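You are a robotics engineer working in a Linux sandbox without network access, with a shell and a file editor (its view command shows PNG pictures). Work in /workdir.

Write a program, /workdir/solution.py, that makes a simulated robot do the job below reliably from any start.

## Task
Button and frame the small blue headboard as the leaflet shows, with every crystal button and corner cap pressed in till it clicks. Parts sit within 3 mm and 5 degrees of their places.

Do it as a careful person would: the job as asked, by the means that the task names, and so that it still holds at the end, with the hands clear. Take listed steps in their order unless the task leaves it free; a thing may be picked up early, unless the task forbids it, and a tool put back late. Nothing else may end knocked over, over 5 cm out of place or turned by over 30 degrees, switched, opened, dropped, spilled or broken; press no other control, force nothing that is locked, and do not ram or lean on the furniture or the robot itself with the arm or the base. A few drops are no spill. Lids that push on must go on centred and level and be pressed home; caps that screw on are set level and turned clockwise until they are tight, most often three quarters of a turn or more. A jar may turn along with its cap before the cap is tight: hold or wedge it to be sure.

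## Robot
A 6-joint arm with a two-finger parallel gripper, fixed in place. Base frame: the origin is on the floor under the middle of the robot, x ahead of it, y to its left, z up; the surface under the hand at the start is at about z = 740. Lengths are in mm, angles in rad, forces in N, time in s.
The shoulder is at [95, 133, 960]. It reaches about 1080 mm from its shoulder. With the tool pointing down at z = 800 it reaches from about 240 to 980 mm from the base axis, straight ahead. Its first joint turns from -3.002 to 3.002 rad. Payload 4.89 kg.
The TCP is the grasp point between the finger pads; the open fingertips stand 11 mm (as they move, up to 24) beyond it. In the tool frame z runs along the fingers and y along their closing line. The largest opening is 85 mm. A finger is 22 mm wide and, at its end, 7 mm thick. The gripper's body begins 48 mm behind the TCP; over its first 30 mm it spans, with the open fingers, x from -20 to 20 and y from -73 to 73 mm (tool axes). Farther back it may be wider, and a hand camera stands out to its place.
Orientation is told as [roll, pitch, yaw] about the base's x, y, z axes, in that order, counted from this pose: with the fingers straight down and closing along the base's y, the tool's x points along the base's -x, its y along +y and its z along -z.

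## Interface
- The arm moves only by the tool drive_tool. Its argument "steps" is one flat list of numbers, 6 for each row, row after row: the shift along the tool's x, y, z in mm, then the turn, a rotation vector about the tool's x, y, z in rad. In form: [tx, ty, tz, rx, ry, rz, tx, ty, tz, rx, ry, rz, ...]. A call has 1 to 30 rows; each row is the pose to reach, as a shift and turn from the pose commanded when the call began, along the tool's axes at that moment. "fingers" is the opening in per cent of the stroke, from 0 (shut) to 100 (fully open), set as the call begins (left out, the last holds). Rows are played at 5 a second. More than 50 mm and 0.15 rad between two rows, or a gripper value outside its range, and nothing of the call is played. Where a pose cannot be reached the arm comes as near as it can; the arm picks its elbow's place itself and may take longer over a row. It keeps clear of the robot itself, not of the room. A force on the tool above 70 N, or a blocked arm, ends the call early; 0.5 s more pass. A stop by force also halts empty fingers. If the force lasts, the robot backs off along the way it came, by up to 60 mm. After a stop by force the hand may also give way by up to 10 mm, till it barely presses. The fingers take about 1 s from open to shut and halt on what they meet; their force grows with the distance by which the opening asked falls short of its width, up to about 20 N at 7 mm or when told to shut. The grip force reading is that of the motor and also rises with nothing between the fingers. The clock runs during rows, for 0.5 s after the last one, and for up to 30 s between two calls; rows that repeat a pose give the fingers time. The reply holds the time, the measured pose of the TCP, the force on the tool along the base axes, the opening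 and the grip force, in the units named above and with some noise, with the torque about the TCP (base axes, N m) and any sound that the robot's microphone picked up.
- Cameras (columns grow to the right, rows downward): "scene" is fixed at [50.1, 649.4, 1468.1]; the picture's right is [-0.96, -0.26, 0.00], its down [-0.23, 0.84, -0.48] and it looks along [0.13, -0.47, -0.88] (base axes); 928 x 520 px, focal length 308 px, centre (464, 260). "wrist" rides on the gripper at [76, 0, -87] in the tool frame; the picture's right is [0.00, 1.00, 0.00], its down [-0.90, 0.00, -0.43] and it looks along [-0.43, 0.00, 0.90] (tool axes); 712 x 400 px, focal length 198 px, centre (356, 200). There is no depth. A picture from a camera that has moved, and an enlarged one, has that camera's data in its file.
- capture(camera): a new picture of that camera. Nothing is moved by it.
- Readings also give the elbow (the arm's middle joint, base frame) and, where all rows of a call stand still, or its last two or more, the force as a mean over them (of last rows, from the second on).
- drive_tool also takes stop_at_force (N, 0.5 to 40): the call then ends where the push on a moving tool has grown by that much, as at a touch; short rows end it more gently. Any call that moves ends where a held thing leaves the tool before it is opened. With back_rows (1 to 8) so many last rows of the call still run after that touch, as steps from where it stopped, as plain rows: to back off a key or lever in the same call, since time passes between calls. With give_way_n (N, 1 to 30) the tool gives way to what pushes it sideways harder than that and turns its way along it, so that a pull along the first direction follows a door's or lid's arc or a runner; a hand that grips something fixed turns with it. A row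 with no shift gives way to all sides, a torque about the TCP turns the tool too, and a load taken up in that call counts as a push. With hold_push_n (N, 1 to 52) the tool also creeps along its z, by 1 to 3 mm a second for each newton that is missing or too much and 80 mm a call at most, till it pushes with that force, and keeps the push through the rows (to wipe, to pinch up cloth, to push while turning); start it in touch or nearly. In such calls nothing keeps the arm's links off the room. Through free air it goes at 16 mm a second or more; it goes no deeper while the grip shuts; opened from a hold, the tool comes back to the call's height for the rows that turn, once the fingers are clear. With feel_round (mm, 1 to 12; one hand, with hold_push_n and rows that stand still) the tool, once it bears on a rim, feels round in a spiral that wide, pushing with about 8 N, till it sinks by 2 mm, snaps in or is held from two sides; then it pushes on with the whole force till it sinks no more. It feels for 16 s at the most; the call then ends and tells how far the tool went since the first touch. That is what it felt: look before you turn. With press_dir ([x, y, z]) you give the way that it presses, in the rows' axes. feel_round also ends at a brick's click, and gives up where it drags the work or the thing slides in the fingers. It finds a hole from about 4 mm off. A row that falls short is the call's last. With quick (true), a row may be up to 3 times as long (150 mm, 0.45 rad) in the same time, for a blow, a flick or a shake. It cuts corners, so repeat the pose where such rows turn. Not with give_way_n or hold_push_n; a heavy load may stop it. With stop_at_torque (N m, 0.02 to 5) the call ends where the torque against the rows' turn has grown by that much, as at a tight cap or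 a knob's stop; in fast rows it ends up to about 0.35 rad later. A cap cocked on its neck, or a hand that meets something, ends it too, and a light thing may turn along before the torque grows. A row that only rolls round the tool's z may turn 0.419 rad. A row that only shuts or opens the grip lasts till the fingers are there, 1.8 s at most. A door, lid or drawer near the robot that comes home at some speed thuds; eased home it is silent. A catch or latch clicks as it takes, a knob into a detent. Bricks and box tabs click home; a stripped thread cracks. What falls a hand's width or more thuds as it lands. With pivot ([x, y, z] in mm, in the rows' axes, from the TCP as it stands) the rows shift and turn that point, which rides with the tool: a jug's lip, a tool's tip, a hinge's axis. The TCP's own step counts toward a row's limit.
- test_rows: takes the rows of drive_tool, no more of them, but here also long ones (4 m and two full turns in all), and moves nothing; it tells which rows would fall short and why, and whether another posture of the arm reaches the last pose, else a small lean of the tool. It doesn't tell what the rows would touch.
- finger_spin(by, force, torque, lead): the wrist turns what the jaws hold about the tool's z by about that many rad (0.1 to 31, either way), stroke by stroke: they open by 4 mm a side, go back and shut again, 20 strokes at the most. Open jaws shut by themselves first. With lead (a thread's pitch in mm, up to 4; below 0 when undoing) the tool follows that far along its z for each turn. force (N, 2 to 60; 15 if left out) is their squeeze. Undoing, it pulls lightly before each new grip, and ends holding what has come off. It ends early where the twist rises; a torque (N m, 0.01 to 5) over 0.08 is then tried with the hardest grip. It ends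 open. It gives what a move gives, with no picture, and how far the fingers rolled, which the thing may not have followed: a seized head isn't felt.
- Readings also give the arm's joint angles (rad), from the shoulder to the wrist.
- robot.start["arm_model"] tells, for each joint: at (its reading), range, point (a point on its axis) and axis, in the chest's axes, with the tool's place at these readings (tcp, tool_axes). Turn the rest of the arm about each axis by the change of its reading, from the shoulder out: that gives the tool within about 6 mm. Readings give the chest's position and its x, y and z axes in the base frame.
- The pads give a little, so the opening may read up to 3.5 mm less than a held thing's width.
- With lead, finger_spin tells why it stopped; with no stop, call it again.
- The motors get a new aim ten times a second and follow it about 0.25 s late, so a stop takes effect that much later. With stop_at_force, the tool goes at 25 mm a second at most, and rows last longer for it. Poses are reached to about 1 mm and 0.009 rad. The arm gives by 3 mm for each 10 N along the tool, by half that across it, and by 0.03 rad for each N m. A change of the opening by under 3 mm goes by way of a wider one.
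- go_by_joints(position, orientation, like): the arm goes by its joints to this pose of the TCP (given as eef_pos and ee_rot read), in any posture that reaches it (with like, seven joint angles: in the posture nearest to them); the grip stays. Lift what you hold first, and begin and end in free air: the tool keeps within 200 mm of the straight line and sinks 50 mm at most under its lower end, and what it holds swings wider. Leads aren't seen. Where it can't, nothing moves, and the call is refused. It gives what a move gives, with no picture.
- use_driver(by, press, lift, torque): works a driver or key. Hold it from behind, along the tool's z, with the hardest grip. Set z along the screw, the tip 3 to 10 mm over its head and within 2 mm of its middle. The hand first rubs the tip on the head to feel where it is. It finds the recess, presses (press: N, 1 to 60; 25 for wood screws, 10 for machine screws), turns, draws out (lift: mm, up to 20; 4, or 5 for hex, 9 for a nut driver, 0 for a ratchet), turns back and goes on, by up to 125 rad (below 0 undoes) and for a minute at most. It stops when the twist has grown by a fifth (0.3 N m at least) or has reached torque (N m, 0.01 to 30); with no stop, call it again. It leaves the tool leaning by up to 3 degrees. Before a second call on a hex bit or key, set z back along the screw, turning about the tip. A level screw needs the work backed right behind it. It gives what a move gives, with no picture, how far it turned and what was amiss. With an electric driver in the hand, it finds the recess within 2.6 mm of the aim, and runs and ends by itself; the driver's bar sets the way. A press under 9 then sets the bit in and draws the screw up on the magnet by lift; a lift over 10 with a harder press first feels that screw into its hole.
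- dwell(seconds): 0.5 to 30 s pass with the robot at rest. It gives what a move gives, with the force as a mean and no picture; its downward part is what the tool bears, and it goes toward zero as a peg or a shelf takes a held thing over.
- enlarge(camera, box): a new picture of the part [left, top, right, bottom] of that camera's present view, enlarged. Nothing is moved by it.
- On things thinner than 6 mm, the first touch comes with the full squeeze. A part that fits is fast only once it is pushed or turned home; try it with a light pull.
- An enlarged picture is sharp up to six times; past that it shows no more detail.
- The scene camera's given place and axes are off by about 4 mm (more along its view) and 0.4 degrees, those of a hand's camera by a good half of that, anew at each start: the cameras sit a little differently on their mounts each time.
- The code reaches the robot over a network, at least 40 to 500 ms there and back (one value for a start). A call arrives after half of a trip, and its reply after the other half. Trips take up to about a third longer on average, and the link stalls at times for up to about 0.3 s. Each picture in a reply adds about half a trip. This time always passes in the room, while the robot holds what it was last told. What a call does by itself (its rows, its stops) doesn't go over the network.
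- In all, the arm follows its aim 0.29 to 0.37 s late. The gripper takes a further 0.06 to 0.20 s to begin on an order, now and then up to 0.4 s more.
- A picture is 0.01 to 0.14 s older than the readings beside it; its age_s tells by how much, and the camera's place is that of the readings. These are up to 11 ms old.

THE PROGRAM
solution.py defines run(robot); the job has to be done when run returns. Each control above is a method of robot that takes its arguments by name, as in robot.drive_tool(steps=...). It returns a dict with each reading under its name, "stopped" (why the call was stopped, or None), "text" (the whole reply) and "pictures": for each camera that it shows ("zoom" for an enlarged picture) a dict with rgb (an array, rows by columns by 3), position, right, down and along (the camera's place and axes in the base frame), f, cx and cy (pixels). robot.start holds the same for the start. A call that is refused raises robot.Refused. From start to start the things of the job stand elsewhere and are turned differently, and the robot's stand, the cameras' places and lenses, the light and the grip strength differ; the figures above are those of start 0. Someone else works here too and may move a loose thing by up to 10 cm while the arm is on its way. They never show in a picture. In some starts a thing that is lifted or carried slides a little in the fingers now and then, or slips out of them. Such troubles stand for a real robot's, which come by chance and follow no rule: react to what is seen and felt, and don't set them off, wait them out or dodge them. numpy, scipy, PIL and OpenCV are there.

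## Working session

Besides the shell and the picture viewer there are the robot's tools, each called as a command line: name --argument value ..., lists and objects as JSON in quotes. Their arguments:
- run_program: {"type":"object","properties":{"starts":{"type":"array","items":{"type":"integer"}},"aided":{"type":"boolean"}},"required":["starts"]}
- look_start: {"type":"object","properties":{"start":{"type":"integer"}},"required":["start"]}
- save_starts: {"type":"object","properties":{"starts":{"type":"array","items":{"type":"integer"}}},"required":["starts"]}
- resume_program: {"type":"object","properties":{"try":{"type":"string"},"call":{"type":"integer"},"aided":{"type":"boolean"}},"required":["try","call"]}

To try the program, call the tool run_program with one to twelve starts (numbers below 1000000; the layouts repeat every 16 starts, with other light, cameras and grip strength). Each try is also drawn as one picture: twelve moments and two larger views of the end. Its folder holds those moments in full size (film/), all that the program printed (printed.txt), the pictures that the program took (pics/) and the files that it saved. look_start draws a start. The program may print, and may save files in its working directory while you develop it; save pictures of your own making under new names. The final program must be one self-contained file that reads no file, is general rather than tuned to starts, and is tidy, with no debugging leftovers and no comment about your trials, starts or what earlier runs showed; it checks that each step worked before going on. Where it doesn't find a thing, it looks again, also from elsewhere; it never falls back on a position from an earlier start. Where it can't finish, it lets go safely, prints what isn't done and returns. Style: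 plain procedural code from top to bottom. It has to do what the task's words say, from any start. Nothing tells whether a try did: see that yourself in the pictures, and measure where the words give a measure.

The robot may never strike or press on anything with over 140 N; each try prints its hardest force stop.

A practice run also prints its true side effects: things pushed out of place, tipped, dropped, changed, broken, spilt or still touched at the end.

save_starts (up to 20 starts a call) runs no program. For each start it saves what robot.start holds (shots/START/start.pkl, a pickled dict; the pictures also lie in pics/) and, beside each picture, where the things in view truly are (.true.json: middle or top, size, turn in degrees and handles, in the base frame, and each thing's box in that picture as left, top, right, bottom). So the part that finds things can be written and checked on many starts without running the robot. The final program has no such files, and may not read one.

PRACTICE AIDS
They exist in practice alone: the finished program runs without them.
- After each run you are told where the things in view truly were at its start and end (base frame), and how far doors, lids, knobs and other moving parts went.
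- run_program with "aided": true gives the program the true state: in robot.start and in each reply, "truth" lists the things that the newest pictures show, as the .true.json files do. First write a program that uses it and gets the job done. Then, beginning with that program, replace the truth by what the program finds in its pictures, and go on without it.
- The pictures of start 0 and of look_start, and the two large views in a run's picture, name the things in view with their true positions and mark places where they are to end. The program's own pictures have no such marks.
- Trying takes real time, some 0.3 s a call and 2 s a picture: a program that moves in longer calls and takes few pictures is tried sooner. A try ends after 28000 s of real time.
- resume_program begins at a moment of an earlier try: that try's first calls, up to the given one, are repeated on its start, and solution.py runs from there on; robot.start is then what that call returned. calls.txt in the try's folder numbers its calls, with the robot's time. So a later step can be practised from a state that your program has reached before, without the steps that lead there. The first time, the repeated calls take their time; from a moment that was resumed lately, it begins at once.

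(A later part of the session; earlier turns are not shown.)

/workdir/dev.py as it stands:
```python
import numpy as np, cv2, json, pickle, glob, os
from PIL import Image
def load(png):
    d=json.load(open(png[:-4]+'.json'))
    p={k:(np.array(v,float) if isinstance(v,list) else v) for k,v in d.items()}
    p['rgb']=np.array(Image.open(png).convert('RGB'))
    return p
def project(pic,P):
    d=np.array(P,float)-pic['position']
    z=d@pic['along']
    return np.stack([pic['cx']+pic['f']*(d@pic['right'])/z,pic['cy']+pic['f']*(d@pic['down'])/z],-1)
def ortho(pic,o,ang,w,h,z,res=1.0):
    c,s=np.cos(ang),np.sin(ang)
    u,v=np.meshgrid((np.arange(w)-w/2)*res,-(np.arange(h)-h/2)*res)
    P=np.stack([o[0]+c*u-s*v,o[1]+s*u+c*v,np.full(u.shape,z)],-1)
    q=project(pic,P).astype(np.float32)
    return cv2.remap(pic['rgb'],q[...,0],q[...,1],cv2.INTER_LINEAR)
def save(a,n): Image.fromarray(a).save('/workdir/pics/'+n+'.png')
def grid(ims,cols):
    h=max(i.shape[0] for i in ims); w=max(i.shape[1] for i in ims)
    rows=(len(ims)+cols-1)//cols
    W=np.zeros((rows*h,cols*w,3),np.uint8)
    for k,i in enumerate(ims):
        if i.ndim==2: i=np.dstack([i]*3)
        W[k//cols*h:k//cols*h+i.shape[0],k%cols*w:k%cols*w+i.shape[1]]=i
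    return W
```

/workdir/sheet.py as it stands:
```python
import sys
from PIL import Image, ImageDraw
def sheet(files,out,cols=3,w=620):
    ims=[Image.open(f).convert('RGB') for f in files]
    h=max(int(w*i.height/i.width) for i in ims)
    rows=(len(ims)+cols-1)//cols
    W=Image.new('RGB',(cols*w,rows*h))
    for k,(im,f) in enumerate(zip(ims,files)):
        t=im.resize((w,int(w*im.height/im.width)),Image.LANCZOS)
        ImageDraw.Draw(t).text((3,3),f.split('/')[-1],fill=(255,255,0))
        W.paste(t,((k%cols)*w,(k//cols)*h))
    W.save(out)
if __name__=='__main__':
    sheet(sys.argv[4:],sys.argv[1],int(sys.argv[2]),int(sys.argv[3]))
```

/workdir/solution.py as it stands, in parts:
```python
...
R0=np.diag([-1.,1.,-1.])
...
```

View /workdir/pics/a.png

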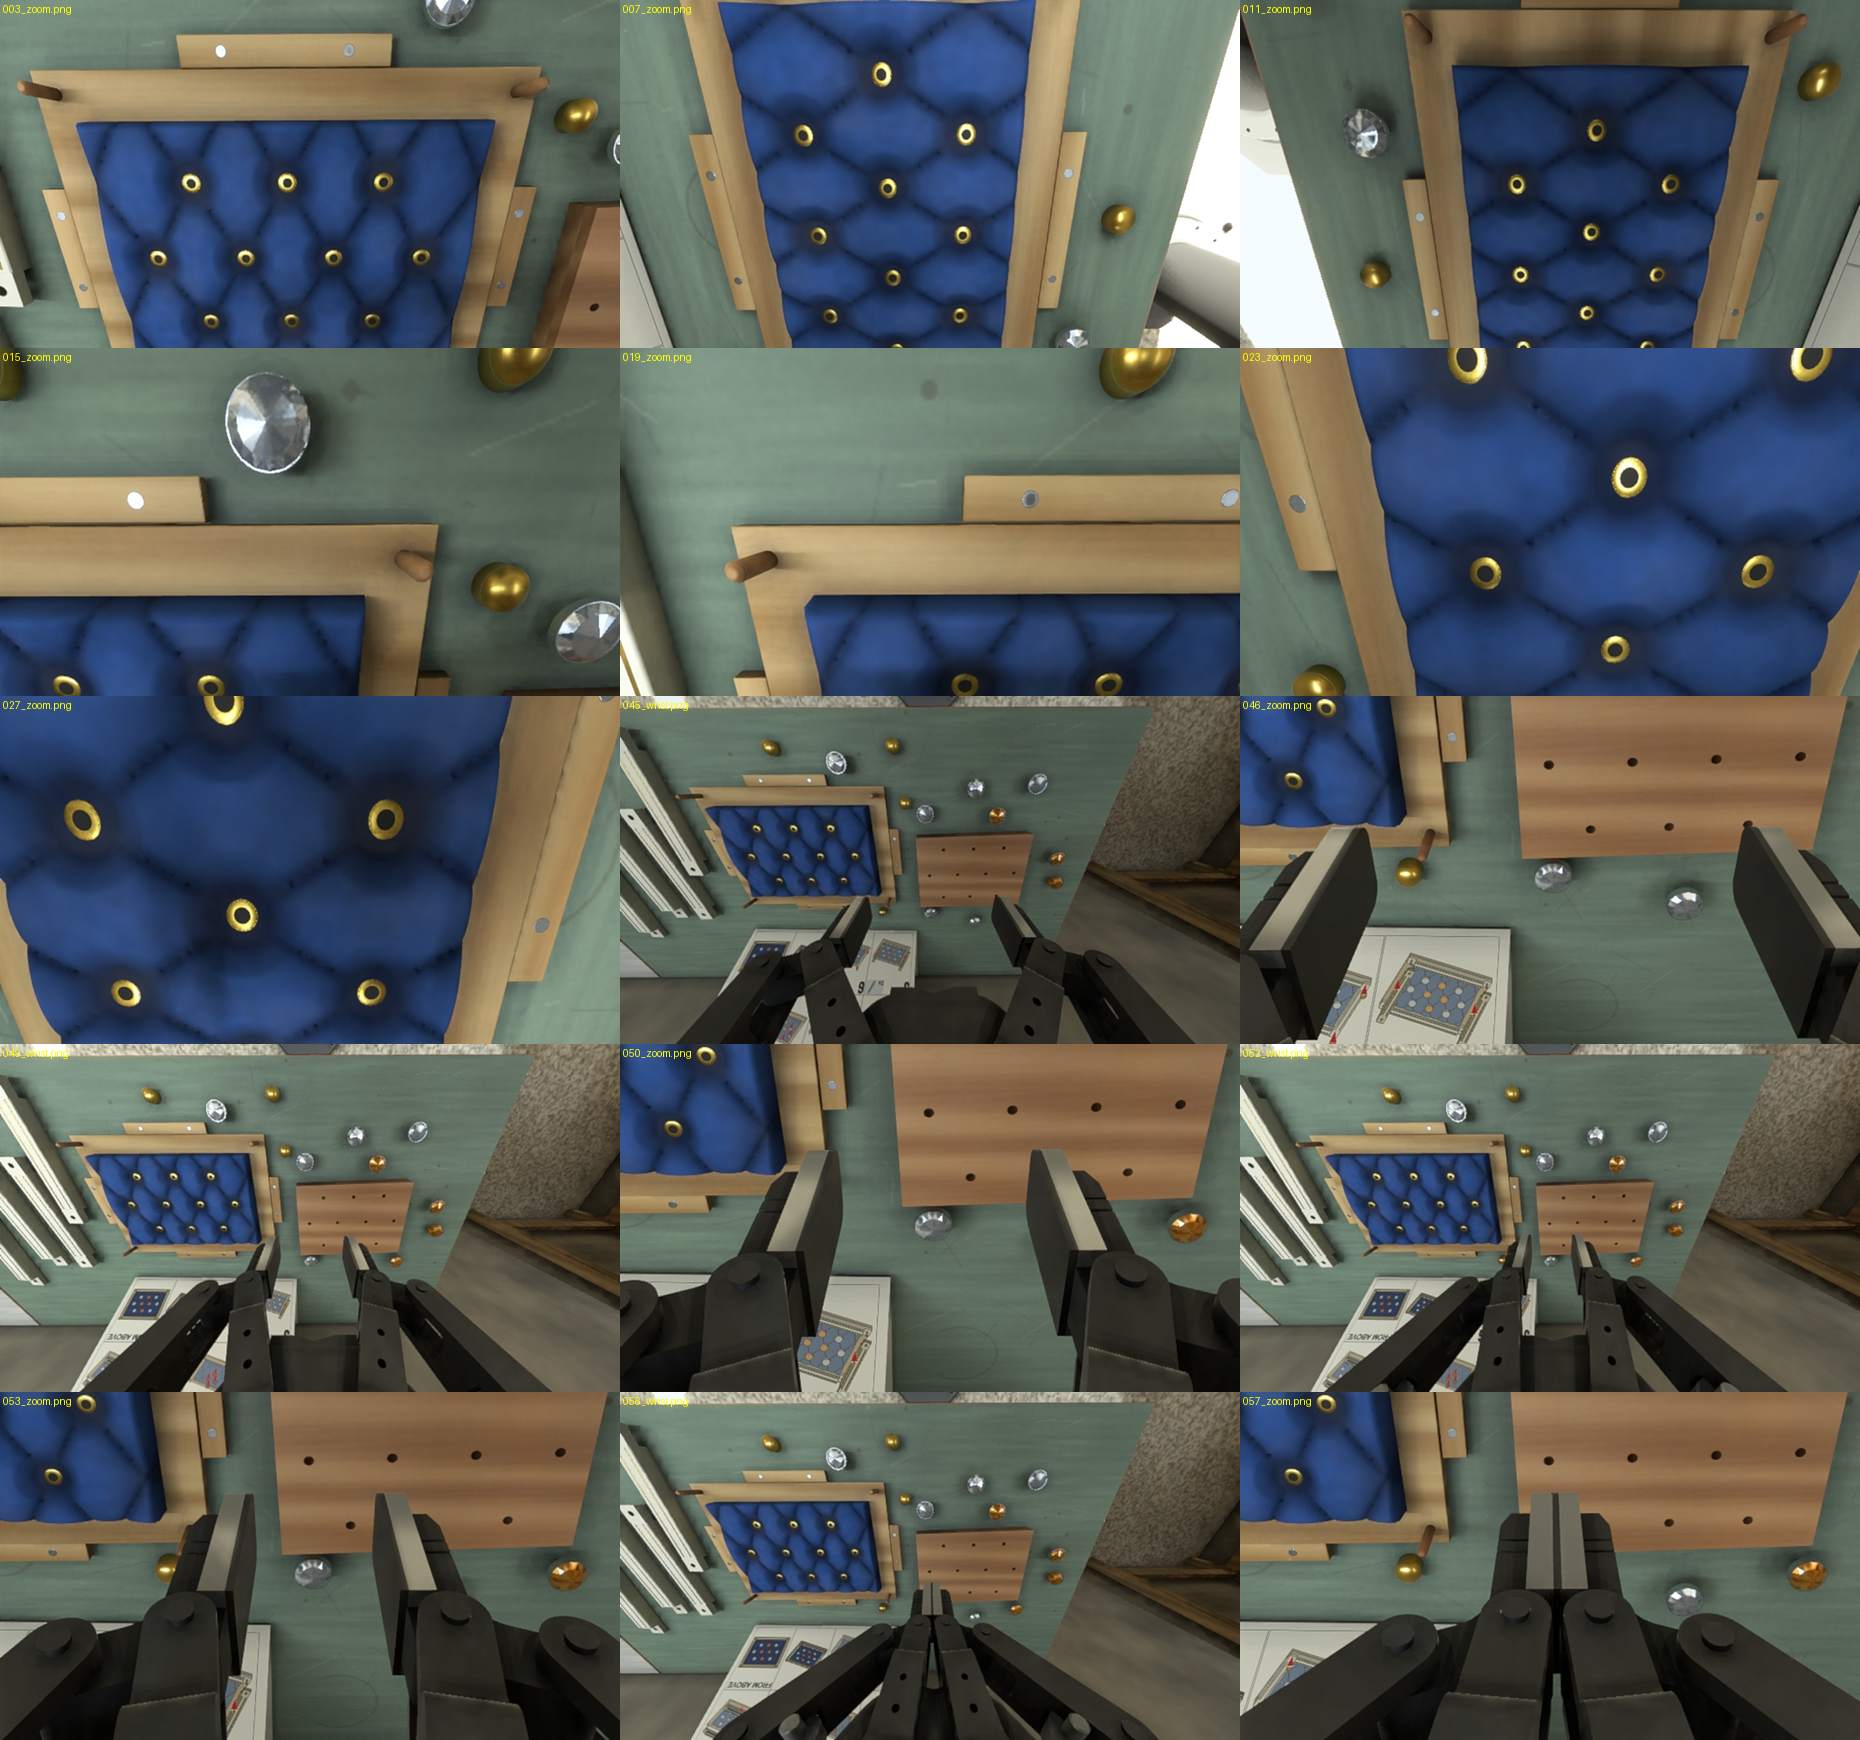

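```bash
cd /workdir; cat > ba.py <<'EOF'
from dev import *
from scipy.optimize import least_squares
from scipy.spatial.transform import Rotation as Rot
def rays(pic,q):
    q=np.atleast_2d(q)
    return pic['along']+np.outer((q[:,0]-pic['cx'])/pic['f'],pic['right'])+np.outer((q[:,1]-pic['cy'])/pic['f'],pic['down'])
def onz(pic,q,z):
    d=rays(pic,q); return pic['position']+d*((z-pic['position'][2])/d[:,2])[:,None]
def rings(pic):
    rgb=pic['rgb'].astype(np.float32)
    y=cv2.GaussianBlur(rgb[...,0]+rgb[...,1],(0,0),0.7)
    blue=((rgb[...,2]+4>1.5*(rgb[...,0]+4))).astype(np.uint8)
    g=(y>np.percentile(y[blue>0],90)*1.25).astype(np.uint8)
    cs,h=cv2.findContours(g,cv2.RETR_CCOMP,cv2.CHAIN_APPROX_NONE)
    out=[]
    for c,hh in zip(cs,h[0]):
        if hh[3]<0 or len(c)<12: continue
        par=cs[hh[3]]
        if len(par)>4*len(c): continue
        e=cv2.fitEllipse(c); e2=cv2.fitEllipse(par)
        out.append([e[0][0]+.5,e[0][1]+.5,max(e[1]),e2[0][0]+.5,e2[0][1]+.5,max(e2[1])])
    return np.array(out).reshape(-1,6)
def fix(pic,x):
    M=np.stack([pic['right'],pic['down'],pic['along']],1)
    M2=M@Rot.from_rotvec(x[3:6]).as_matrix()
    return dict(pic,position=pic['position']+M@x[:3],right=M2[:,0],down=M2[:,1],along=M2[:,2])
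if __name__=='__main__':
    pics=[load(f) for f in sorted(glob.glob('runs/004_start3/pics/0[012]*_zoom.png'))]
    for sel in (0,3):
        obs=[];pts=[]
        for k,p in enumerate(pics):
            r=rings(p)
            for q in r:
                P=onz(p,q[:2],770)[0]
                j=[i for i,Q in enumerate(pts) if np.linalg.norm(Q-P)<20]
                if not j: pts.append(P); j=[len(pts)-1]
                dist=(P-p['position'])@p['along']
                obs.append((k,j[0],q[sel:sel+2],q[sel+2]*dist/p['f']))
        print(len(pts),len(obs),'dia',np.median([o[3] for o in obs]))
        def res(x):
            ps=[fix(p,x) for p in pics]; Q=x[6:].reshape(-1,3)
            return np.r_[np.concatenate([project(ps[k],Q[j])-q for k,j,q,_ in obs]),x[:3]/3*.3,x[3:6]/.005*.3]
        s=least_squares(res,np.r_[np.zeros(6),np.ravel(pts)],loss='soft_l1')
        print(s.x[:6].round(4),np.std(s.fun),np.abs(s.fun).max())
        cov=np.linalg.inv(s.jac.T@s.jac)*np.var(s.fun); print('sd',np.sqrt(np.diag(cov))[:9].round(4))
        Q=s.x[6:].reshape(-1,3); c=Q.mean(0); print(c)
        print(np.c_[(Q-c)@[.7071,-.7071,0],(Q-c)@[.7071,.7071,0],Q[:,2]].round(2))
        if sel==0: np.save('cal3.npy',s.x[:6])
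EOF
python3 ba.py
```

```text
11 31 dia 6.880318352384463
[-1.4427e+00  5.1500e-01  4.2970e-01 -8.0000e-04  1.3000e-03  5.1000e-03] 0.10580437928145642 0.3057363358313727
sd [6.3300e-02 4.5270e-01 9.5390e-01 3.0000e-04 3.0000e-04 2.0000e-04
 9.9400e-02 5.9400e-02 1.0954e+00]
[638.22157898 309.03584817 767.65711607]
[[ 120.25   12.99  768.35]
 [ -15.78   13.01  769.2 ]
 [  52.14   12.92  769.01]
 [ -49.86  -41.99  768.94]
 [  18.14  -42.04  768.92]
 [  86.07  -42.12  768.84]
 [  86.15   67.93  768.87]
 [  18.34   67.95  769.28]
 [ -49.71   68.11  769.18]
 [ -83.61   13.17  769.31]
 [-182.13 -129.94  754.33]]
11 31 dia 13.1707355126324
[-1.3528e+00  8.8590e-01 -2.7360e-01 -4.0000e-04  2.0000e-03  1.6000e-03] 0.2580063181096435 0.796874356326839
sd [1.6950e-01 1.1055e+00 2.3277e+00 7.0000e-04 7.0000e-04 6.0000e-04
 2.5090e-01 1.5160e-01 2.6832e+00]
[643.65108433 303.7179121  767.26599502]
[[ 113.15   12.72  766.99]
 [ -22.91   12.43  767.  ]
 [  44.97   12.51  767.46]
 [ -57.1   -42.52  768.34]
 [  10.74  -42.52  768.41]
 [  79.02  -42.29  768.44]
 [  78.89   67.59  768.28]
 [  10.47   67.66  768.57]
 [ -57.12   67.48  767.62]
 [ -91.36   12.47  768.22]
 [-108.77 -125.53  760.59]]/workdir/ba.py:45: RuntimeWarning: invalid value encountered in sqrt
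  cov=np.linalg.inv(s.jac.T@s.jac)*np.var(s.fun); print('sd',np.sqrt(np.diag(cov))[:9].round(4))
```

```bash
mkdir -p /workdir/src; cd /workdir; cat > src/a_core.py <<'EOF'
"""Button and frame the small headboard: amber buttons, clear buttons, long rails, short rails, caps."""
from types import SimpleNamespace

import cv2
import numpy as np
from scipy.optimize import least_squares
from scipy.spatial.transform import Rotation

UP = np.array([0.0, 0.0, 1.0])
TOOL_DOWN = np.diag([-1.0, 1.0, -1.0])
GIVE = np.array([0.15, 0.15, 0.3])      # mm per N along the tool's axes


class Trouble(Exception):
    """A step that cannot be finished."""


# ---------------------------------------------------------------- geometry

def unit(v):
    return v / np.maximum(np.linalg.norm(v, axis=-1, keepdims=True), 1e-9)


def turn(vector):
    return Rotation.from_rotvec(vector).as_matrix()


def heading(angle):
    angle = np.asarray(angle, float)
    return np.stack([np.cos(angle), np.sin(angle), 0 * angle], -1)


def bearing(v):
    return np.arctan2(v[..., 1], v[..., 0])


def wrap(angle, period=2 * np.pi):
    return (angle + period / 2) % period - period / 2


def hand(yaw, lean=0.0):
    """Tool axes with the jaws level; a positive lean tips the fingers towards the camera's side."""
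    return turn(UP * yaw) @ turn([0.0, lean, 0.0]) @ TOOL_DOWN


def tip_reach(opening):
    """How far the fingertips stand beyond the TCP."""
    return np.sqrt(57.1 ** 2 - (opening / 2 - 4.9) ** 2) - 32.5


# ---------------------------------------------------------------- arm

def measure_arm(model, chest):
    """Link lengths of the arm from its joint axes."""
    point = np.array(model["point"])[[0, 1, 3, 4, 5, 6]] + chest
    normal = np.array(model["axis"][1])
    tcp = np.array(model["tcp"]) + chest
    tool_z = np.array(model["tool_axes"][2])

    def in_plane(v):
        return np.linalg.norm(v - normal * (v @ normal))

    tool = (tcp - point[4]) @ tool_z
    wrist = tcp - tool_z * tool
    return SimpleNamespace(base=point[0], upper=in_plane(point[2] - point[1]), fore=in_plane(point[3] - point[2]),
                           side=(wrist - point[0]) @ normal, neck=in_plane(wrist - point[3]), tool=tool,
                           spin_limit=model["range"][6][1])


def solve_arm(arm, p, R):
    """Posture for tool poses: reach to spare, the last joint's angle and places along the wrist."""
    x, z = R[..., :, 0], R[..., :, 2]
    wrist = p - arm.tool * z
    flat = wrist - arm.base
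    swing = bearing(flat) - np.arcsin(np.clip(arm.side / np.hypot(flat[..., 0], flat[..., 1]), -1, 1))
    normal = heading(swing + np.pi / 2)
    out = unit(np.cross(z, normal))
    knuckle = wrist - arm.neck * out
    span = np.linalg.norm(knuckle - arm.side * normal - arm.base, axis=-1)
    spin = np.arctan2(np.sum(np.cross(out, -x) * z, -1), np.sum(-x * out, -1))
    return SimpleNamespace(spare=arm.upper + arm.fore - span, spin=spin, out=out, wrist=wrist, knuckle=knuckle,
                           normal=normal)


def spun(arm, p, z, spin):
    """Tool axes with the given z and the given angle of the last joint."""
    out = solve_arm(arm, p, np.stack([z, z, z], -1)).out
    x = -turn(z * spin) @ out
    return np.stack([x, np.cross(z, x), z], -1)


def take_reading(w, reply):
    w.reply = reply
    w.p = np.array(reply["eef_pos"], float)
    w.R = Rotation.from_euler("xyz", reply["ee_rot"]).as_matrix() @ TOOL_DOWN
    w.force = np.array(reply["wrist_force"], float)
    w.opening = reply["opening"]
    return reply


def drive(w, poses, opening=None, **options):
    """Play poses given in the base frame as rows; rows count from the commanded pose, which a push shifts."""
    if opening is not None:
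        options["fingers"] = float(np.clip(opening / 0.85, 0, 100))
    for first in range(0, len(poses), 30):
        start_p, start_R = (w.p, w.R) if first == 0 else poses[first - 1]
        if first == 0 and np.linalg.norm(w.force) > 5:
            start_p = w.p - w.R @ (GIVE * (w.force @ w.R))
        rows = [np.r_[(p - start_p) @ start_R, Rotation.from_matrix(start_R.T @ R).as_rotvec()]
                for p, R in poses[first:first + 30]]
        reply = take_reading(w, w.robot.drive_tool(steps=[float(v) for v in np.ravel(rows)], **options))
        if reply["stopped"]:
            break
    return reply


def path(w, start, goal, step=40.0, swing=0.13):
    """Poses on a straight line; the tool rolls the way round that its last joint allows."""
    (p0, R0), (p1, R1) = start, goal
    spin0, spin1 = solve_arm(w.arm, p0, R0).spin, solve_arm(w.arm, p1, R1).spin
    count = max(1, int(np.ceil(np.linalg.norm(p1 - p0) / step)))
    while True:
        poses = []
        for t in np.arange(1, count + 1) / count:
            p = p0 + t * (p1 - p0)
            poses.append((p, spun(w.arm, p, unit(R0[:, 2] + t * (R1[:, 2] - R0[:, 2])), spin0 + t * (spin1 - spin0))))
        turns = Rotation.from_matrix([R0] + [R for _, R in poses])
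        largest = (turns[:-1].inv() * turns[1:]).magnitude().max()
        if largest <= swing:
            return poses
        count = int(np.ceil(count * largest / swing * 1.02))


def move(w, p, R=None, step=40.0, swing=0.13, rest=1, **options):
    poses = path(w, (w.p, w.R), (np.asarray(p, float), w.R if R is None else R), step, swing)
    return drive(w, poses + poses[-1:] * rest, **options)


def set_fingers(w, opening):
    return drive(w, [(w.p, w.R)] * 3, opening=opening)


# ---------------------------------------------------------------- pictures

def project(view, points):
    local = (points - view.position) @ view.axes
    return view.centre + view.f * local[..., :2] / np.maximum(local[..., 2:], 1.0)


def sight_lines(view, pixels):
    flat = (np.asarray(pixels, float) - view.centre) / view.f
    return np.concatenate([flat, np.ones_like(flat[..., :1])], -1) @ view.axes.T


def on_level(view, pixels, z):
    lines = sight_lines(view, pixels)
    return view.position + lines * ((z - view.position[2]) / lines[..., 2:])


def as_view(picture):
    return SimpleNamespace(rgb=np.asarray(picture["rgb"]).astype(np.float32), position=np.array(picture["position"], float),
                           axes=np.stack([picture["right"], picture["down"], picture["along"]], 1).astype(float),
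                           f=float(picture["f"]), centre=np.array([picture["cx"], picture["cy"]]) - 0.5)


def remounted(view, error):
    """The view with the camera's mounting error (shift and turn in its own axes) put right."""
    return SimpleNamespace(**{**vars(view), "position": view.position + view.axes @ error[:3],
                              "axes": view.axes @ turn(error[3:6])})


def sample(image, pixels):
    grid = np.asarray(pixels, np.float32)
    flat = grid.reshape(-1, grid.shape[-2], 2) if grid.ndim > 2 else grid[None]
    values = cv2.remap(image, flat[..., 0], flat[..., 1], cv2.INTER_LINEAR, borderMode=cv2.BORDER_REPLICATE)
    return values.reshape(grid.shape[:-1] + image.shape[2:])


def in_picture(view, pixels, border=2):
    height, width = view.rgb.shape[:2]
    return np.all((pixels >= border) & (pixels < np.array([width, height]) - border), -1)


def photo(w, target=None, zoom=1.0):
    """A picture of the hand's camera, enlarged around a point of the room."""
    lens = w.lens
    if target is None:
        picture = w.robot.capture(camera="wrist")["pictures"]["wrist"]
    else:
        now = SimpleNamespace(position=w.p + w.R @ lens.position, axes=w.R @ lens.axes, f=lens.f, centre=lens.centre)
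        size = lens.size / zoom
        corner = np.clip(project(now, np.asarray(target, float)) - size / 2, 0, lens.size - size)
        picture = w.robot.enlarge(camera="wrist", box=[float(v) for v in np.r_[corner, corner + size]])["pictures"]["zoom"]
    view = remounted(as_view(picture), w.mount_error)
    view.tool_p, view.tool_R, view.opening = w.p, w.R, w.opening
    return view


def camera_pose(w, target, R, distance):
    """TCP place from which the camera sees the target clear of the fingers."""
    return target - R @ (w.lens.position + distance * np.array([-0.09, 0.0, 1.0]))


def begin(robot):
    w = SimpleNamespace(robot=robot, mount_error=np.zeros(6))
    take_reading(w, robot.start)
    w.arm = measure_arm(robot.start["arm_model"], np.array(robot.start["chest position"], float))
    view = as_view(robot.start["pictures"]["wrist"])
    w.lens = SimpleNamespace(position=(view.position - w.p) @ w.R, axes=w.R.T @ view.axes, f=view.f, centre=view.centre,
                             size=np.array(view.rgb.shape[1::-1], float))
    return w

EOF
cat > src/b_board.py <<'EOF'

# ---------------------------------------------------------------- the headboard

AMBER_SEATS = [(0, 55), (34, 0), (-34, 0), (0, -55)]
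CLEAR_SEATS = [(68, 55), (-68, 55), (102, 0), (-102, 0), (68, -55), (-68, -55)]
SOCKETS = np.array(AMBER_SEATS + CLEAR_SEATS, float)
SOCKET_HEIGHT = 29.0
TABLE_GUESS = 740.0


def on_board(pose, places, height=0.0):
    """Base coordinates of places on a thing whose pose is (x, y, z, yaw)."""
    places = np.asarray(places, float)
    return (pose[:3] + places[..., :1] * heading(pose[3]) + places[..., 1:2] * heading(pose[3] + np.pi / 2)
            + UP * height)


def spot_cushion(view, z):
    """Rough pose of the blue cushion in a picture, or None."""
    rgb = cv2.GaussianBlur(view.rgb, (0, 0), 1) + 4
    blue = ((rgb[..., 2] > 1.5 * rgb[..., 0]) & (rgb[..., 2] > 1.2 * rgb[..., 1])).astype(np.uint8)
    blue = cv2.morphologyEx(blue, cv2.MORPH_CLOSE, np.ones((3, 3)))
    best, best_miss = None, 140.0
    for outline in cv2.findContours(blue, cv2.RETR_EXTERNAL, cv2.CHAIN_APPROX_NONE)[0]:
        if len(outline) < 40 or sight_lines(view, outline[:, 0])[:, 2].max() > -0.1:
            continue
        (x, y), (length, width), angle = cv2.minAreaRect(on_level(view, outline[:, 0], z)[:, :2].astype(np.float32))
        if length < width:
            length, width, angle = width, length, angle + 90
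        miss = abs(length - 278) + abs(width - 184)
        if miss < best_miss and np.hypot(x, y) < 1100:
            yaw = np.radians(angle)
            yaw += np.pi * (heading(yaw + np.pi / 2)[:2] @ [x, y] < 0)
            best, best_miss = np.array([x, y, z, wrap(yaw)]), miss
    return best


def ring_map(view, middle, half, scale=0.5):
    """Picture of a level square of the room, and how much each place in it looks like a socket's ring."""
    ticks = np.arange(-half, half + scale / 2, scale)
    grid = middle + np.stack(np.broadcast_arrays(ticks[None], ticks[:, None], 0.0), -1)
    pixels = project(view, grid)
    red = np.log(sample(view.rgb[..., 0], pixels) + 25)
    offsets = np.arange(-9, 9 + scale / 2, scale)
    radius = np.hypot(offsets[None], offsets[:, None])
    zones = [radius < 2.6, (radius > 3.9) & (radius < 5.9), (radius > 7.3) & (radius < 9)]
    hole, ring, cloth = [cv2.filter2D(red, -1, (zone / zone.sum()).astype(np.float32)) for zone in zones]
    return grid, np.minimum(ring - hole, ring - cloth) * in_picture(view, pixels, 10)


def match_sockets(view, pose):
    """Pose of the socket pattern that lies near a rough pose, and how well it matches."""
    grid, likeness = ring_map(view, pose[:3], 190, 1.0)
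    likeness = cv2.dilate(np.clip(likeness, 0, 0.7).astype(np.float32), np.ones((3, 3)))
    best = (0.0, pose)
    for yaw in pose[3] + np.arange(-0.2, 0.2, 0.015):
        offsets = np.rint(on_board(np.array([0, 0, 0, yaw]), SOCKETS)[:, :2]).astype(int)
        total = sum(likeness[120 + dy:261 + dy, 120 + dx:261 + dx] for dx, dy in offsets)
        row, column = np.unravel_index(total.argmax(), total.shape)
        if total.max() > best[0]:
            best = (total.max(), np.r_[grid[120 + row, 120 + column], yaw])
    return best


def hole_centre(view, guess, radius, search):
    """Pixel of the middle of a dark round hole in a level face near the guess, or None."""
    scale = 0.25
    ticks = np.arange(-search, search + scale / 2, scale)
    red = np.log(cv2.GaussianBlur(view.rgb[..., 0], (0, 0), 0.6) + 25)
    around = heading(np.arange(32) * np.pi / 16)
    middles = guess + np.stack(np.broadcast_arrays(ticks[None], ticks[:, None], 0.0), -1).reshape(-1, 1, 3)
    steps = (sample(red, project(view, middles + around * (radius + 0.8)))
             - sample(red, project(view, middles + around * (radius - 0.8))))
    middle = middles[np.clip(steps, -1, 0.5).mean(1).argmax(), 0]
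    radii = radius + np.arange(-1.5, 1.55, 0.1)
    pixels = project(view, middle + around[:, None] * radii[:, None])
    if not in_picture(view, pixels).all():
        return None
    slope = np.diff(np.exp(sample(red, pixels)), axis=1).clip(0) ** 2
    rise = sample(red, pixels[:, -6]) - sample(red, pixels[:, 5])
    edge = slope @ (radii[1:] - 0.05) / (slope.sum(1) + 1e-6)
    good = rise > 0.15
    if good.sum() < 22:
        return None
    fit = least_squares(lambda x: around[good, :2] @ x[:2] + x[2] - edge[good], [0, 0, radius], loss="soft_l1", f_scale=0.1)
    return project(view, middle + np.r_[fit.x[:2], 0]) if np.median(np.abs(fit.fun)) < 0.25 else None


def fit_board(views, pose):
    """The headboard's pose and the camera's mounting error from the sockets seen in several views."""
    seen = []
    for view in views:
        score, rough = match_sockets(view, pose)
        if score < 1.5:
            continue
        for index, guess in enumerate(on_board(rough, SOCKETS)):
            pixel = hole_centre(view, guess, 3.4, 3.0)
            if pixel is not None:
                seen.append((view, index, pixel))
        pose = np.r_[rough[:2], pose[2], rough[3]]

    def misses(x):
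        sockets = on_board(x[6:], SOCKETS)
        apart = [project(remounted(view, x), sockets[index]) - pixel for view, index, pixel in seen]
        return np.r_[np.ravel(apart), x[:3] * 0.04, x[3:6] * 25]

    fit = least_squares(misses, np.r_[np.zeros(6), pose], loss="soft_l1", f_scale=0.3, x_scale=[1, 1, 1, 0.005, 0.005, 0.005, 1, 1, 1, 0.005])
    close = np.hypot(*fit.fun[:-6].reshape(-1, 2).T) < 0.8
    print('fit', len(seen), close.sum(), np.median(np.abs(fit.fun)).round(3), fit.x.round(4)) #DBG
    return fit.x[6:], fit.x[:6], close.sum()


def find_board(w):
    """Find the headboard and calibrate the hand's camera on its sockets."""
    z = TABLE_GUESS + SOCKET_HEIGHT
    pose = spot_cushion(as_view(w.robot.start["pictures"]["scene"]), z)
    away = pose[3] + np.pi / 2
    views = []
    for yaw, lean in ((0, 0.0), (1.45, -0.4), (1.45, 0.12), (-1.45, 0.12), (-1.45, -0.4), (0, -0.5)):
        R = hand(away + yaw, lean)
        target = pose[:3] - 25 * heading(away)
        move(w, camera_pose(w, target, R, 270), R, opening=85, rest=2)
        views.append(photo(w, pose[:3], 2))
    w.board, w.mount_error, count = fit_board(views, pose)
    w.table = w.board[2] - SOCKET_HEIGHT

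EOF
cat > src/x_exp1.py <<'EOF'
def settle(w, p, R, tol=0.5):
    for _ in range(4):
        if np.linalg.norm(w.p - p) < tol: break
        move(w, p, R, rest=0)
    print('settled', (w.p-p).round(2))
def show(w, tag=''):
    r=w.reply
    extra=[l for l in r['text'].split('\n') if not l.startswith(('clock','eef','ee_rot','wrist_f','moment','opening','finger_f','joint','elbow','chest'))]
    print(tag, w.p, w.force, r['moment'], w.opening, r['finger_force'], r['stopped'], extra)
def run(robot):
    w=begin(robot)
    T=robot.start['truth']
    find_board(w)
    print('spin', solve_arm(w.arm,w.p,w.R).spin, w.reply['joint angles'], w.arm)
    away=w.board[3]+np.pi/2
    R=hand(away)
    P=on_board(w.board,(100,-175))
    for op in (0,30,45):
        move(w,np.r_[P[:2],800],R,opening=op,rest=4)
        move(w,np.r_[P[:2],770],R)
        move(w,np.r_[P[:2],755],R,step=1,stop_at_force=4); show(w,'touch table')
    move(w,np.r_[P[:2],850],R)
    for k,t in enumerate([t for t in T if 'amber' in t['name'] and t['tilt']==0][:2]):
        B=np.array(t['centre'])
        move(w,np.r_[B[:2],850],R,opening=48)
        move(w,np.r_[B[:2],795],R); settle(w,np.r_[B[:2],795],R)
        photo(w,B,4)
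        g=np.r_[B[:2],754+tip_reach(30)]
        move(w,g,R); settle(w,g,R)
        photo(w,B,4)
        set_fingers(w,0); show(w,'grip')
        photo(w,B,4)
        move(w,np.r_[B[:2],850],R,step=20); show(w,'lifted')
        photo(w,w.p+w.R[:,2]*20,4)
        Sk=on_board(w.board,SOCKETS[k])
        top=Sk+UP*(14+tip_reach(30))
        move(w,np.r_[Sk[:2],850],R)
        move(w,top+UP*4,R); settle(w,top+UP*4,R)
        photo(w,Sk,4)
        if k==0:
            for j in range(20):
                take_reading(w,robot.drive_tool(steps=[0,0,1.5,0,0,0]*3)); show(w,'down')
                if w.force[2]>40: break
        else:
            move(w,top-UP*30,R,step=3,stop_at_force=30); show(w,'down')
        photo(w,Sk,4)
        print([x for x in w.reply['truth'] if np.hypot(*(np.array(x['centre'])-Sk)[:2])<20])
        set_fingers(w,45); show(w,'open')
        move(w,np.r_[Sk[:2],850],R)
        r=robot.capture(camera='wrist')
        print([x for x in r['truth'] if np.hypot(*(np.array(x['centre'])-Sk)[:2])<20])
EOF
cat > build.sh <<'EOF'
#!/bin/bash
cd /workdir; cat "$@" > solution.py; python3 -c "import ast;ast.parse(open('solution.py').read())"
EOF
chmod +x build.sh; ./build.sh src/a_core.py src/b_board.py src/x_exp1.py
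python3 - <<'EOF'
import pickle,solution as s, numpy as np
from types import SimpleNamespace
w=s.begin(SimpleNamespace(start=pickle.load(open('shots/0/start.pkl','rb'))))
print(w.arm, s.solve_arm(w.arm,w.p,w.R), w.lens.position)
print(s.spun(w.arm,w.p,w.R[:,2],s.solve_arm(w.arm,w.p,w.R).spin))
import glob,dev
vs=[s.as_view(dev.load(f)) for f in sorted(glob.glob('runs/004_start3/pics/0[01]*_zoom.png'))[:3]]
import time;t=time.time()
print(s.fit_board(vs,np.array([648,317,769,-0.785])),time.time()-t)
EOF
```

```text
namespace(base=array([ 59.8,   0. , 960. ]), upper=np.float64(425.0493187427666), fore=np.float64(391.9884939029864), side=np.float64(133.95755085364402), neck=np.float64(100.06372129228178), tool=np.float64(242.00968), spin_limit=3.05433) namespace(spare=np.float64(275.97350862640747), spin=np.float64(-0.2570534997543397), out=array([ 0.96714327, -0.25423197,  0.        ]), wrist=array([ 631.6    ,  -11.8    , 1251.30968]), knuckle=array([ 534.82404539,   13.63939716, 1251.30968   ]), normal=array([0.25423197, 0.96714327, 0.        ])) [ 75.9  -0.8 -86.9]
[[-1.00000000e+00 -4.54650462e-17  0.00000000e+00]
 [-4.54650462e-17  1.00000000e+00  0.00000000e+00]
 [ 0.00000000e+00  0.00000000e+00 -1.00000000e+00]]
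fit 26 26 0.121 [-1.361100e+00  1.012900e+00 -3.283800e+00 -4.800000e-03  2.200000e-03
 -2.000000e-04  6.601869e+02  3.052832e+02  7.721291e+02 -7.815000e-01]
(array([660.18686321, 305.28317657, 772.12911063,  -0.7815414 ]), array([-1.36113385e+00,  1.01289723e+00, -3.28380557e+00, -4.81316221e-03,
        2.18879848e-03, -1.74720651e-04]), np.int64(26)) 1.7215774059295654
```

run_program --starts '[3]' --aided true

```text
start 3: the program ran to its end; ended at 123 s after 89 calls; force stops 0; side effects: none; picture: runs/005_start3/film.png
truly, at the start (base frame, mm): long frame rail middle [910.0, 47.0, 752.0], turned 45.0 degrees; short frame rail middle [766.0, 82.0, 752.0], turned 42.0 degrees; long frame rail middle [1020.0, 31.0, 752.0], turned 40.0 degrees; short frame rail middle [886.0, 128.0, 752.0], turned -134.0 degrees; clear crystal button middle [341.0, 453.0, 754.0], turned -42.0 degrees; clear crystal button middle [477.0, 265.0, 754.0], turned 180.0 degrees; clear crystal button middle [264.0, 523.0, 754.0], turned 54.0 degrees; clear crystal button middle [433.0, 421.0, 754.0], turned -157.0 degrees; clear crystal button middle [531.0, 688.0, 754.0], turned 153.0 degrees; clear crystal button middle [587.0, 590.0, 754.0], turned 15.0 degrees; amber crystal button middle [332.0, 732.0, 750.0], turned -175.0 degrees; amber crystal button middle [307.0, 675.0, 754.0], turned 98.0 degrees; amber crystal button middle [343.0, 517.0, 754.0], turned -139.0 degrees; amber crystal button middle [445.0, 738.0, 754.0], turned -153.0 degrees; corner cap middle [447.0, 383.0, 748.0], turned -171.0 degrees; corner cap middle [675.0, 510.0, 748.0], turned -53.0 degrees
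truly, at the end (base frame, mm): long frame rail middle [910.0, 47.0, 752.0], turned 45.0 degrees; short frame rail middle [766.0, 82.0, 752.0], turned 42.0 degrees; long frame rail middle [1020.0, 31.0, 752.0], turned 40.0 degrees; short frame rail middle [886.0, 128.0, 752.0], turned -134.0 degrees; clear crystal button middle [341.0, 453.0, 754.0], turned -42.0 degrees; clear crystal button middle [477.0, 265.0, 754.0], turned 180.0 degrees; clear crystal button middle [264.0, 523.0, 754.0], turned 54.0 degrees; clear crystal button middle [433.0, 421.0, 754.0], turned -157.0 degrees; clear crystal button middle [531.0, 688.0, 754.0], turned 153.0 degrees; clear crystal button middle [587.0, 590.0, 754.0], turned 15.0 degrees; amber crystal button middle [332.0, 732.0, 750.0], turned -175.0 degrees; amber crystal button middle [699.0, 345.0, 769.0], turned 99.0 degrees; amber crystal button middle [684.0, 282.0, 769.0], turned -140.0 degrees; amber crystal button middle [445.0, 738.0, 754.0], turned -153.0 degrees; corner cap middle [447.0, 383.0, 748.0], turned -171.0 degrees; corner cap middle [675.0, 510.0, 748.0], turned -53.0 degrees
345.8 794.1] [-0.8  2.3  6.5] [-0.05, -0.08, -0.01] 29.7 42.8 None ['mean force: [-0.31, 1.95, 5.9]']
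down [699.3 345.9 794.1] [-2.1 -0.7  9.1] [-0.09, -0.05, -0.04] 29.7 42.8 None ['mean force: [-2.25, -0.11, 8.56]']
down [699.3 345.9 794.1] [-3.6 -0.2 10.9] [-0.11, -0.03, -0.05] 29.7 42.9 None ['mean force: [-2.75, -0.55, 10.91]']
down [699.4 345.7 794. ] [-3.6 -0.3 12.7] [-0.13, 0.03, -0.04] 29.7 43.0 None ['mean force: [-3.56, -0.6, 12.81]']
down [699.4 345.7 794. ] [-3.9 -0.9 17.1] [-0.13, 0.04, -0.04] 29.7 43.3 None ['mean force: [-4.49, -1.13, 17.02]']
down [699.5 345.7 793.9] [-8.7 -0.1 21.4] [-0.15, 0.04, -0.08] 29.7 43.1 None ['mean force: [-7.85, -0.96, 21.09]']
down [699.5 345.7 793.9] [-5.9 -2.4 23.8] [-0.2, -0.01, -0.01] 29.7 42.2 None ['mean force: [-6.55, -1.82, 22.92]']
down [699.5 345.7 793.9] [-7.7 -2.5 27.6] [-0.27, 0.01, -0.07] 29.7 43.1 None ['mean force: [-7.71, -2.3, 27.37]']
down [699.5 345.7 793.8] [-8.8 -3.1 31.2] [-0.22, 0.08, -0.05] 29.7 42.6 None ['mean force: [-9.03, -2.55, 31.14]']
[{'name': 'amber crystal button', 'centre': [699.0, 345.0, 770.0], 'size': [30.0, 30.0, 27.0], 'yaw': 98.0, 'tilt': 0, 'foot_top_z': [756.0, 784.0]}]
open [699.3 345.6 791.2] [2.2 1.6 5.9] [0.07, 0.07, -0.04] 46.6 0.1 None ['mean force: [1.47, 1.38, 6.84]']
[{'name': 'amber crystal button', 'centre': [699.0, 345.0, 769.0], 'size': [30.0, 30.0, 27.0], 'yaw': 99.0, 'tilt': 0, 'foot_top_z': [755.0, 783.0]}]
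settled [-0.2 -0.6  0.9]
settled [-0.3  0.8  0.2]
grip [342.7 517.8 777.9] [ 0.1  0.4 -0.4] [-0.02, -0.01, 0.0] 30.2 43.0 None ['mean force: [-0.13, -0.03, 0.0]']
lifted [343.4 516.5 850. ] [-0.1 -0.7 -0.6] [0.02, -0.01, 0.02] 30.2 42.5 None []
settled [ 0.33  0.64 -0.27]
down [684.2 282.1 794.1] [-2.5  1.2  3.4] [0.0, 0.02, -0.02] 30.2 43.1 stopped in row 12: the force on the tool changed by as much as was asked; the commanded pose now lies on the row's line, as far along as the tool got ["stopped in row 12: the force on the tool changed by as much as was asked; the commanded pose now lies on the row's line, as far along as the tool got"]
[{'name': 'amber crystal button', 'centre': [684.0, 282.0, 770.0], 'size': [30.0, 30.0, 27.0], 'yaw': -139.0, 'tilt': 0, 'foot_top_z': [756.0, 783.0]}]
open [684.2 281.8 795.4] [-0.9 -0.3  2.1] [0.01, -0.02, 0.01] 45.6 0.1 None ['mean force: [-0.22, 0.41, 1.7]']
[{'name': 'amber crystal button', 'centre': [684.0, 282.0, 769.0], 'size': [30.0, 30.0, 27.0], 'yaw': -140.0, 'tilt': 0, 'foot_top_z': [755.0, 783.0]}]
```

```bash
cd /workdir; d=$(ls -d runs/* | tail -1); cat $d/printed.txt;  python3 sheet.py pics/a.png 3 620 $(ls $d/pics/*zoom.png)
```

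```text
fit 57 57 0.101 [-1.683200e+00 -4.409000e-01  9.762000e-01 -2.900000e-03  4.800000e-03
 -2.400000e-03  6.602594e+02  3.054345e+02  7.673701e+02 -7.784000e-01]
spin -0.6052647417422808 [0.117, 0.197, 0.0, 2.068, 2.674, 1.272, -0.606] namespace(base=array([6.0e+01, 1.0e-01, 9.6e+02]), upper=np.float64(424.958625999612), fore=np.float64(392.00116063396945), side=np.float64(133.9546214190328), neck=np.float64(99.97532209468157), tool=np.float64(242.09032000000002), spin_limit=3.05433)
touch table [606.2 112.  763.9] [ 0.4 -0.4  0.8] [0.01, -0.03, -0.01] 0.0 32.0 stopped in row 10: the force on the tool changed by as much as was asked; the commanded pose now lies on the row's line, as far along as the tool got ["stopped in row 10: the force on the tool changed by as much as was asked; the commanded pose now lies on the row's line, as far along as the tool got"]
touch table [609.8 109.5 763.5] [0.6 0.1 0.4] [0.01, -0.02, 0.0] 30.1 0.2 stopped in row 8: the force on the tool changed by as much as was asked; the commanded pose now lies on the row's line, as far along as the tool got ["stopped in row 8: the force on the tool changed by as much as was asked; the commanded pose now lies on the row's line, as far along as the tool got"]
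touch table [608.6 109.7 761.7] [-0.4 -0.8  0.8] [0.02, -0.03, -0.03] 44.9 0.1 stopped in row 13: the force on the tool changed by as much as was asked; the commanded pose now lies on the row's line, as far along as the tool got ["stopped in row 13: the force on the tool changed by as much as was asked; the commanded pose now lies on the row's line, as far along as the tool got"]
settled [-0.2  0.1  0.1]
settled [ 0.   0.1 -0.4]
grip [307.  675.1 777.4] [0.9 0.6 0.4] [-0.05, -0.01, 0.01] 29.7 42.7 None ['mean force: [-0.06, -0.13, 0.04]']
lifted [307.5 674.6 849.5] [ 0.2 -0.2 -0.2] [0.0, -0.01, -0.01] 29.7 43.1 None []
settled [0.32 0.2  0.13]
down [699.  344.7 807.1] [ 1.4 -0.6  0. ] [0.01, 0.03, 0.02] 29.7 43.1 None ['mean force: [0.09, 0.14, -0.07]']
down [698.7 346.  806. ] [ 0.2 -0.2 -0.6] [-0.02, 0.0, -0.06] 29.7 42.7 None ['mean force: [-0.24, 0.22, -0.1]']
down [698.9 346.1 804.9] [-0.5  0.   0.6] [0.0, 0.01, 0.03] 29.7 42.7 None ['mean force: [0.3, -0.08, -0.2]']
down [698.9 346.1 803. ] [-0.1  0.6 -0.2] [-0.02, 0.02, 0.01] 29.7 42.7 None ['mean force: [-0.03, 0.01, -0.15]']
down [699.  345.9 800.9] [-0.1 -0.7 -0.6] [-0.02, -0.06, -0.01] 29.7 42.9 None ['mean force: [0.02, -0.34, -0.08]']
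down [699.1 345.9 799. ] [ 0.1  0.4 -0.2] [-0.02, -0.04, -0.01] 29.7 42.7 None ['mean force: [0.32, -0.35, -0.03]']
down [700.  345.5 798.3] [ 0.2 -0.2 -0.3] [0.02, 0.01, -0.02] 29.7 42.4 None ['mean force: [-0.27, 0.1, -0.32]']
down [700.  345.5 796.8] [ 0.5 -0.6 -0.3] [0.0, 0.0, 0.03] 29.7 43.0 None ['mean force: [-0.15, 0.12, -0.19]']
down [698.9 345.9 795.5] [ 0.2  0.5 -0.7] [-0.01, -0.02, -0.03] 29.7 43.0 None ['mean force: [0.1, -0.27, -0.22]']
down [699.5 345.6 794.6] [-1.1  0.3 -0.3] [0.01, 0.02, -0.04] 29.7 42.8 None ['mean force: [-0.34, 0.02, 0.08]']
down [699.4 345.9 794.3] [-0.6  0.3  2.6] [-0.03, 0.02, 0.01] 29.7 42.6 None ['mean force: [-0.99, 0.03, 1.81]']
down [699.2 345.8 794.1] [-0.8  2.3  6.5] [-0.05, -0.08, -0.01] 29.7 42.8 None ['mean force: [-0.31, 1.95, 5.9]']
down [699.3 345.9 794.1] [-2.1 -0.7  9.1] [-0.09, -0.05, -0.04] 29.7 42.8 None ['mean force: [-2.25, -0.11, 8.56]']
down [699.3 345.9 794.1] [-3.6 -0.2 10.9] [-0.11, -0.03, -0.05] 29.7 42.9 None ['mean force: [-2.75, -0.55, 10.91]']
down [699.4 345.7 794. ] [-3.6 -0.3 12.7] [-0.13, 0.03, -0.04] 29.7 43.0 None ['mean force: [-3.56, -0.6, 12.81]']
down [699.4 345.7 794. ] [-3.9 -0.9 17.1] [-0.13, 0.04, -0.04] 29.7 43.3 None ['mean force: [-4.49, -1.13, 17.02]']
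down [699.5 345.7 793.9] [-8.7 -0.1 21.4] [-0.15, 0.04, -0.08] 29.7 43.1 None ['mean force: [-7.85, -0.96, 21.09]']
down [699.5 345.7 793.9] [-5.9 -2.4 23.8] [-0.2, -0.01, -0.01] 29.7 42.2 None ['mean force: [-6.55, -1.82, 22.92]']
down [699.5 345.7 793.9] [-7.7 -2.5 27.6] [-0.27, 0.01, -0.07] 29.7 43.1 None ['mean force: [-7.71, -2.3, 27.37]']
down [699.5 345.7 793.8] [-8.8 -3.1 31.2] [-0.22, 0.08, -0.05] 29.7 42.6 None ['mean force: [-9.03, -2.55, 31.14]']
[{'name': 'amber crystal button', 'centre': [699.0, 345.0, 770.0], 'size': [30.0, 30.0, 27.0], 'yaw': 98.0, 'tilt': 0, 'foot_top_z': [756.0, 784.0]}]
open [699.3 345.6 791.2] [2.2 1.6 5.9] [0.07, 0.07, -0.04] 46.6 0.1 None ['mean force: [1.47, 1.38, 6.84]']
[{'name': 'amber crystal button', 'centre': [699.0, 345.0, 769.0], 'size': [30.0, 30.0, 27.0], 'yaw': 99.0, 'tilt': 0, 'foot_top_z': [755.0, 783.0]}]
settled [-0.2 -0.6  0.9]
settled [-0.3  0.8  0.2]
grip [342.7 517.8 777.9] [ 0.1  0.4 -0.4] [-0.02, -0.01, 0.0] 30.2 43.0 None ['mean force: [-0.13, -0.03, 0.0]']
lifted [343.4 516.5 850. ] [-0.1 -0.7 -0.6] [0.02, -0.01, 0.02] 30.2 42.5 None []
settled [ 0.33  0.64 -0.27]
down [684.2 282.1 794.1] [-2.5  1.2  3.4] [0.0, 0.02, -0.02] 30.2 43.1 stopped in row 12: the force on the tool changed by as much as was asked; the commanded pose now lies on the row's line, as far along as the tool got ["stopped in row 12: the force on the tool changed by as much as was asked; the commanded pose now lies on the row's line, as far along as the tool got"]
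[{'name': 'amber crystal button', 'centre': [684.0, 282.0, 770.0], 'size': [30.0, 30.0, 27.0], 'yaw': -139.0, 'tilt': 0, 'foot_top_z': [756.0, 783.0]}]
open [684.2 281.8 795.4] [-0.9 -0.3  2.1] [0.01, -0.02, 0.01] 45.6 0.1 None ['mean force: [-0.22, 0.41, 1.7]']
[{'name': 'amber crystal button', 'centre': [684.0, 282.0, 769.0], 'size': [30.0, 30.0, 27.0], 'yaw': -140.0, 'tilt': 0, 'foot_top_z': [755.0, 783.0]}]
```

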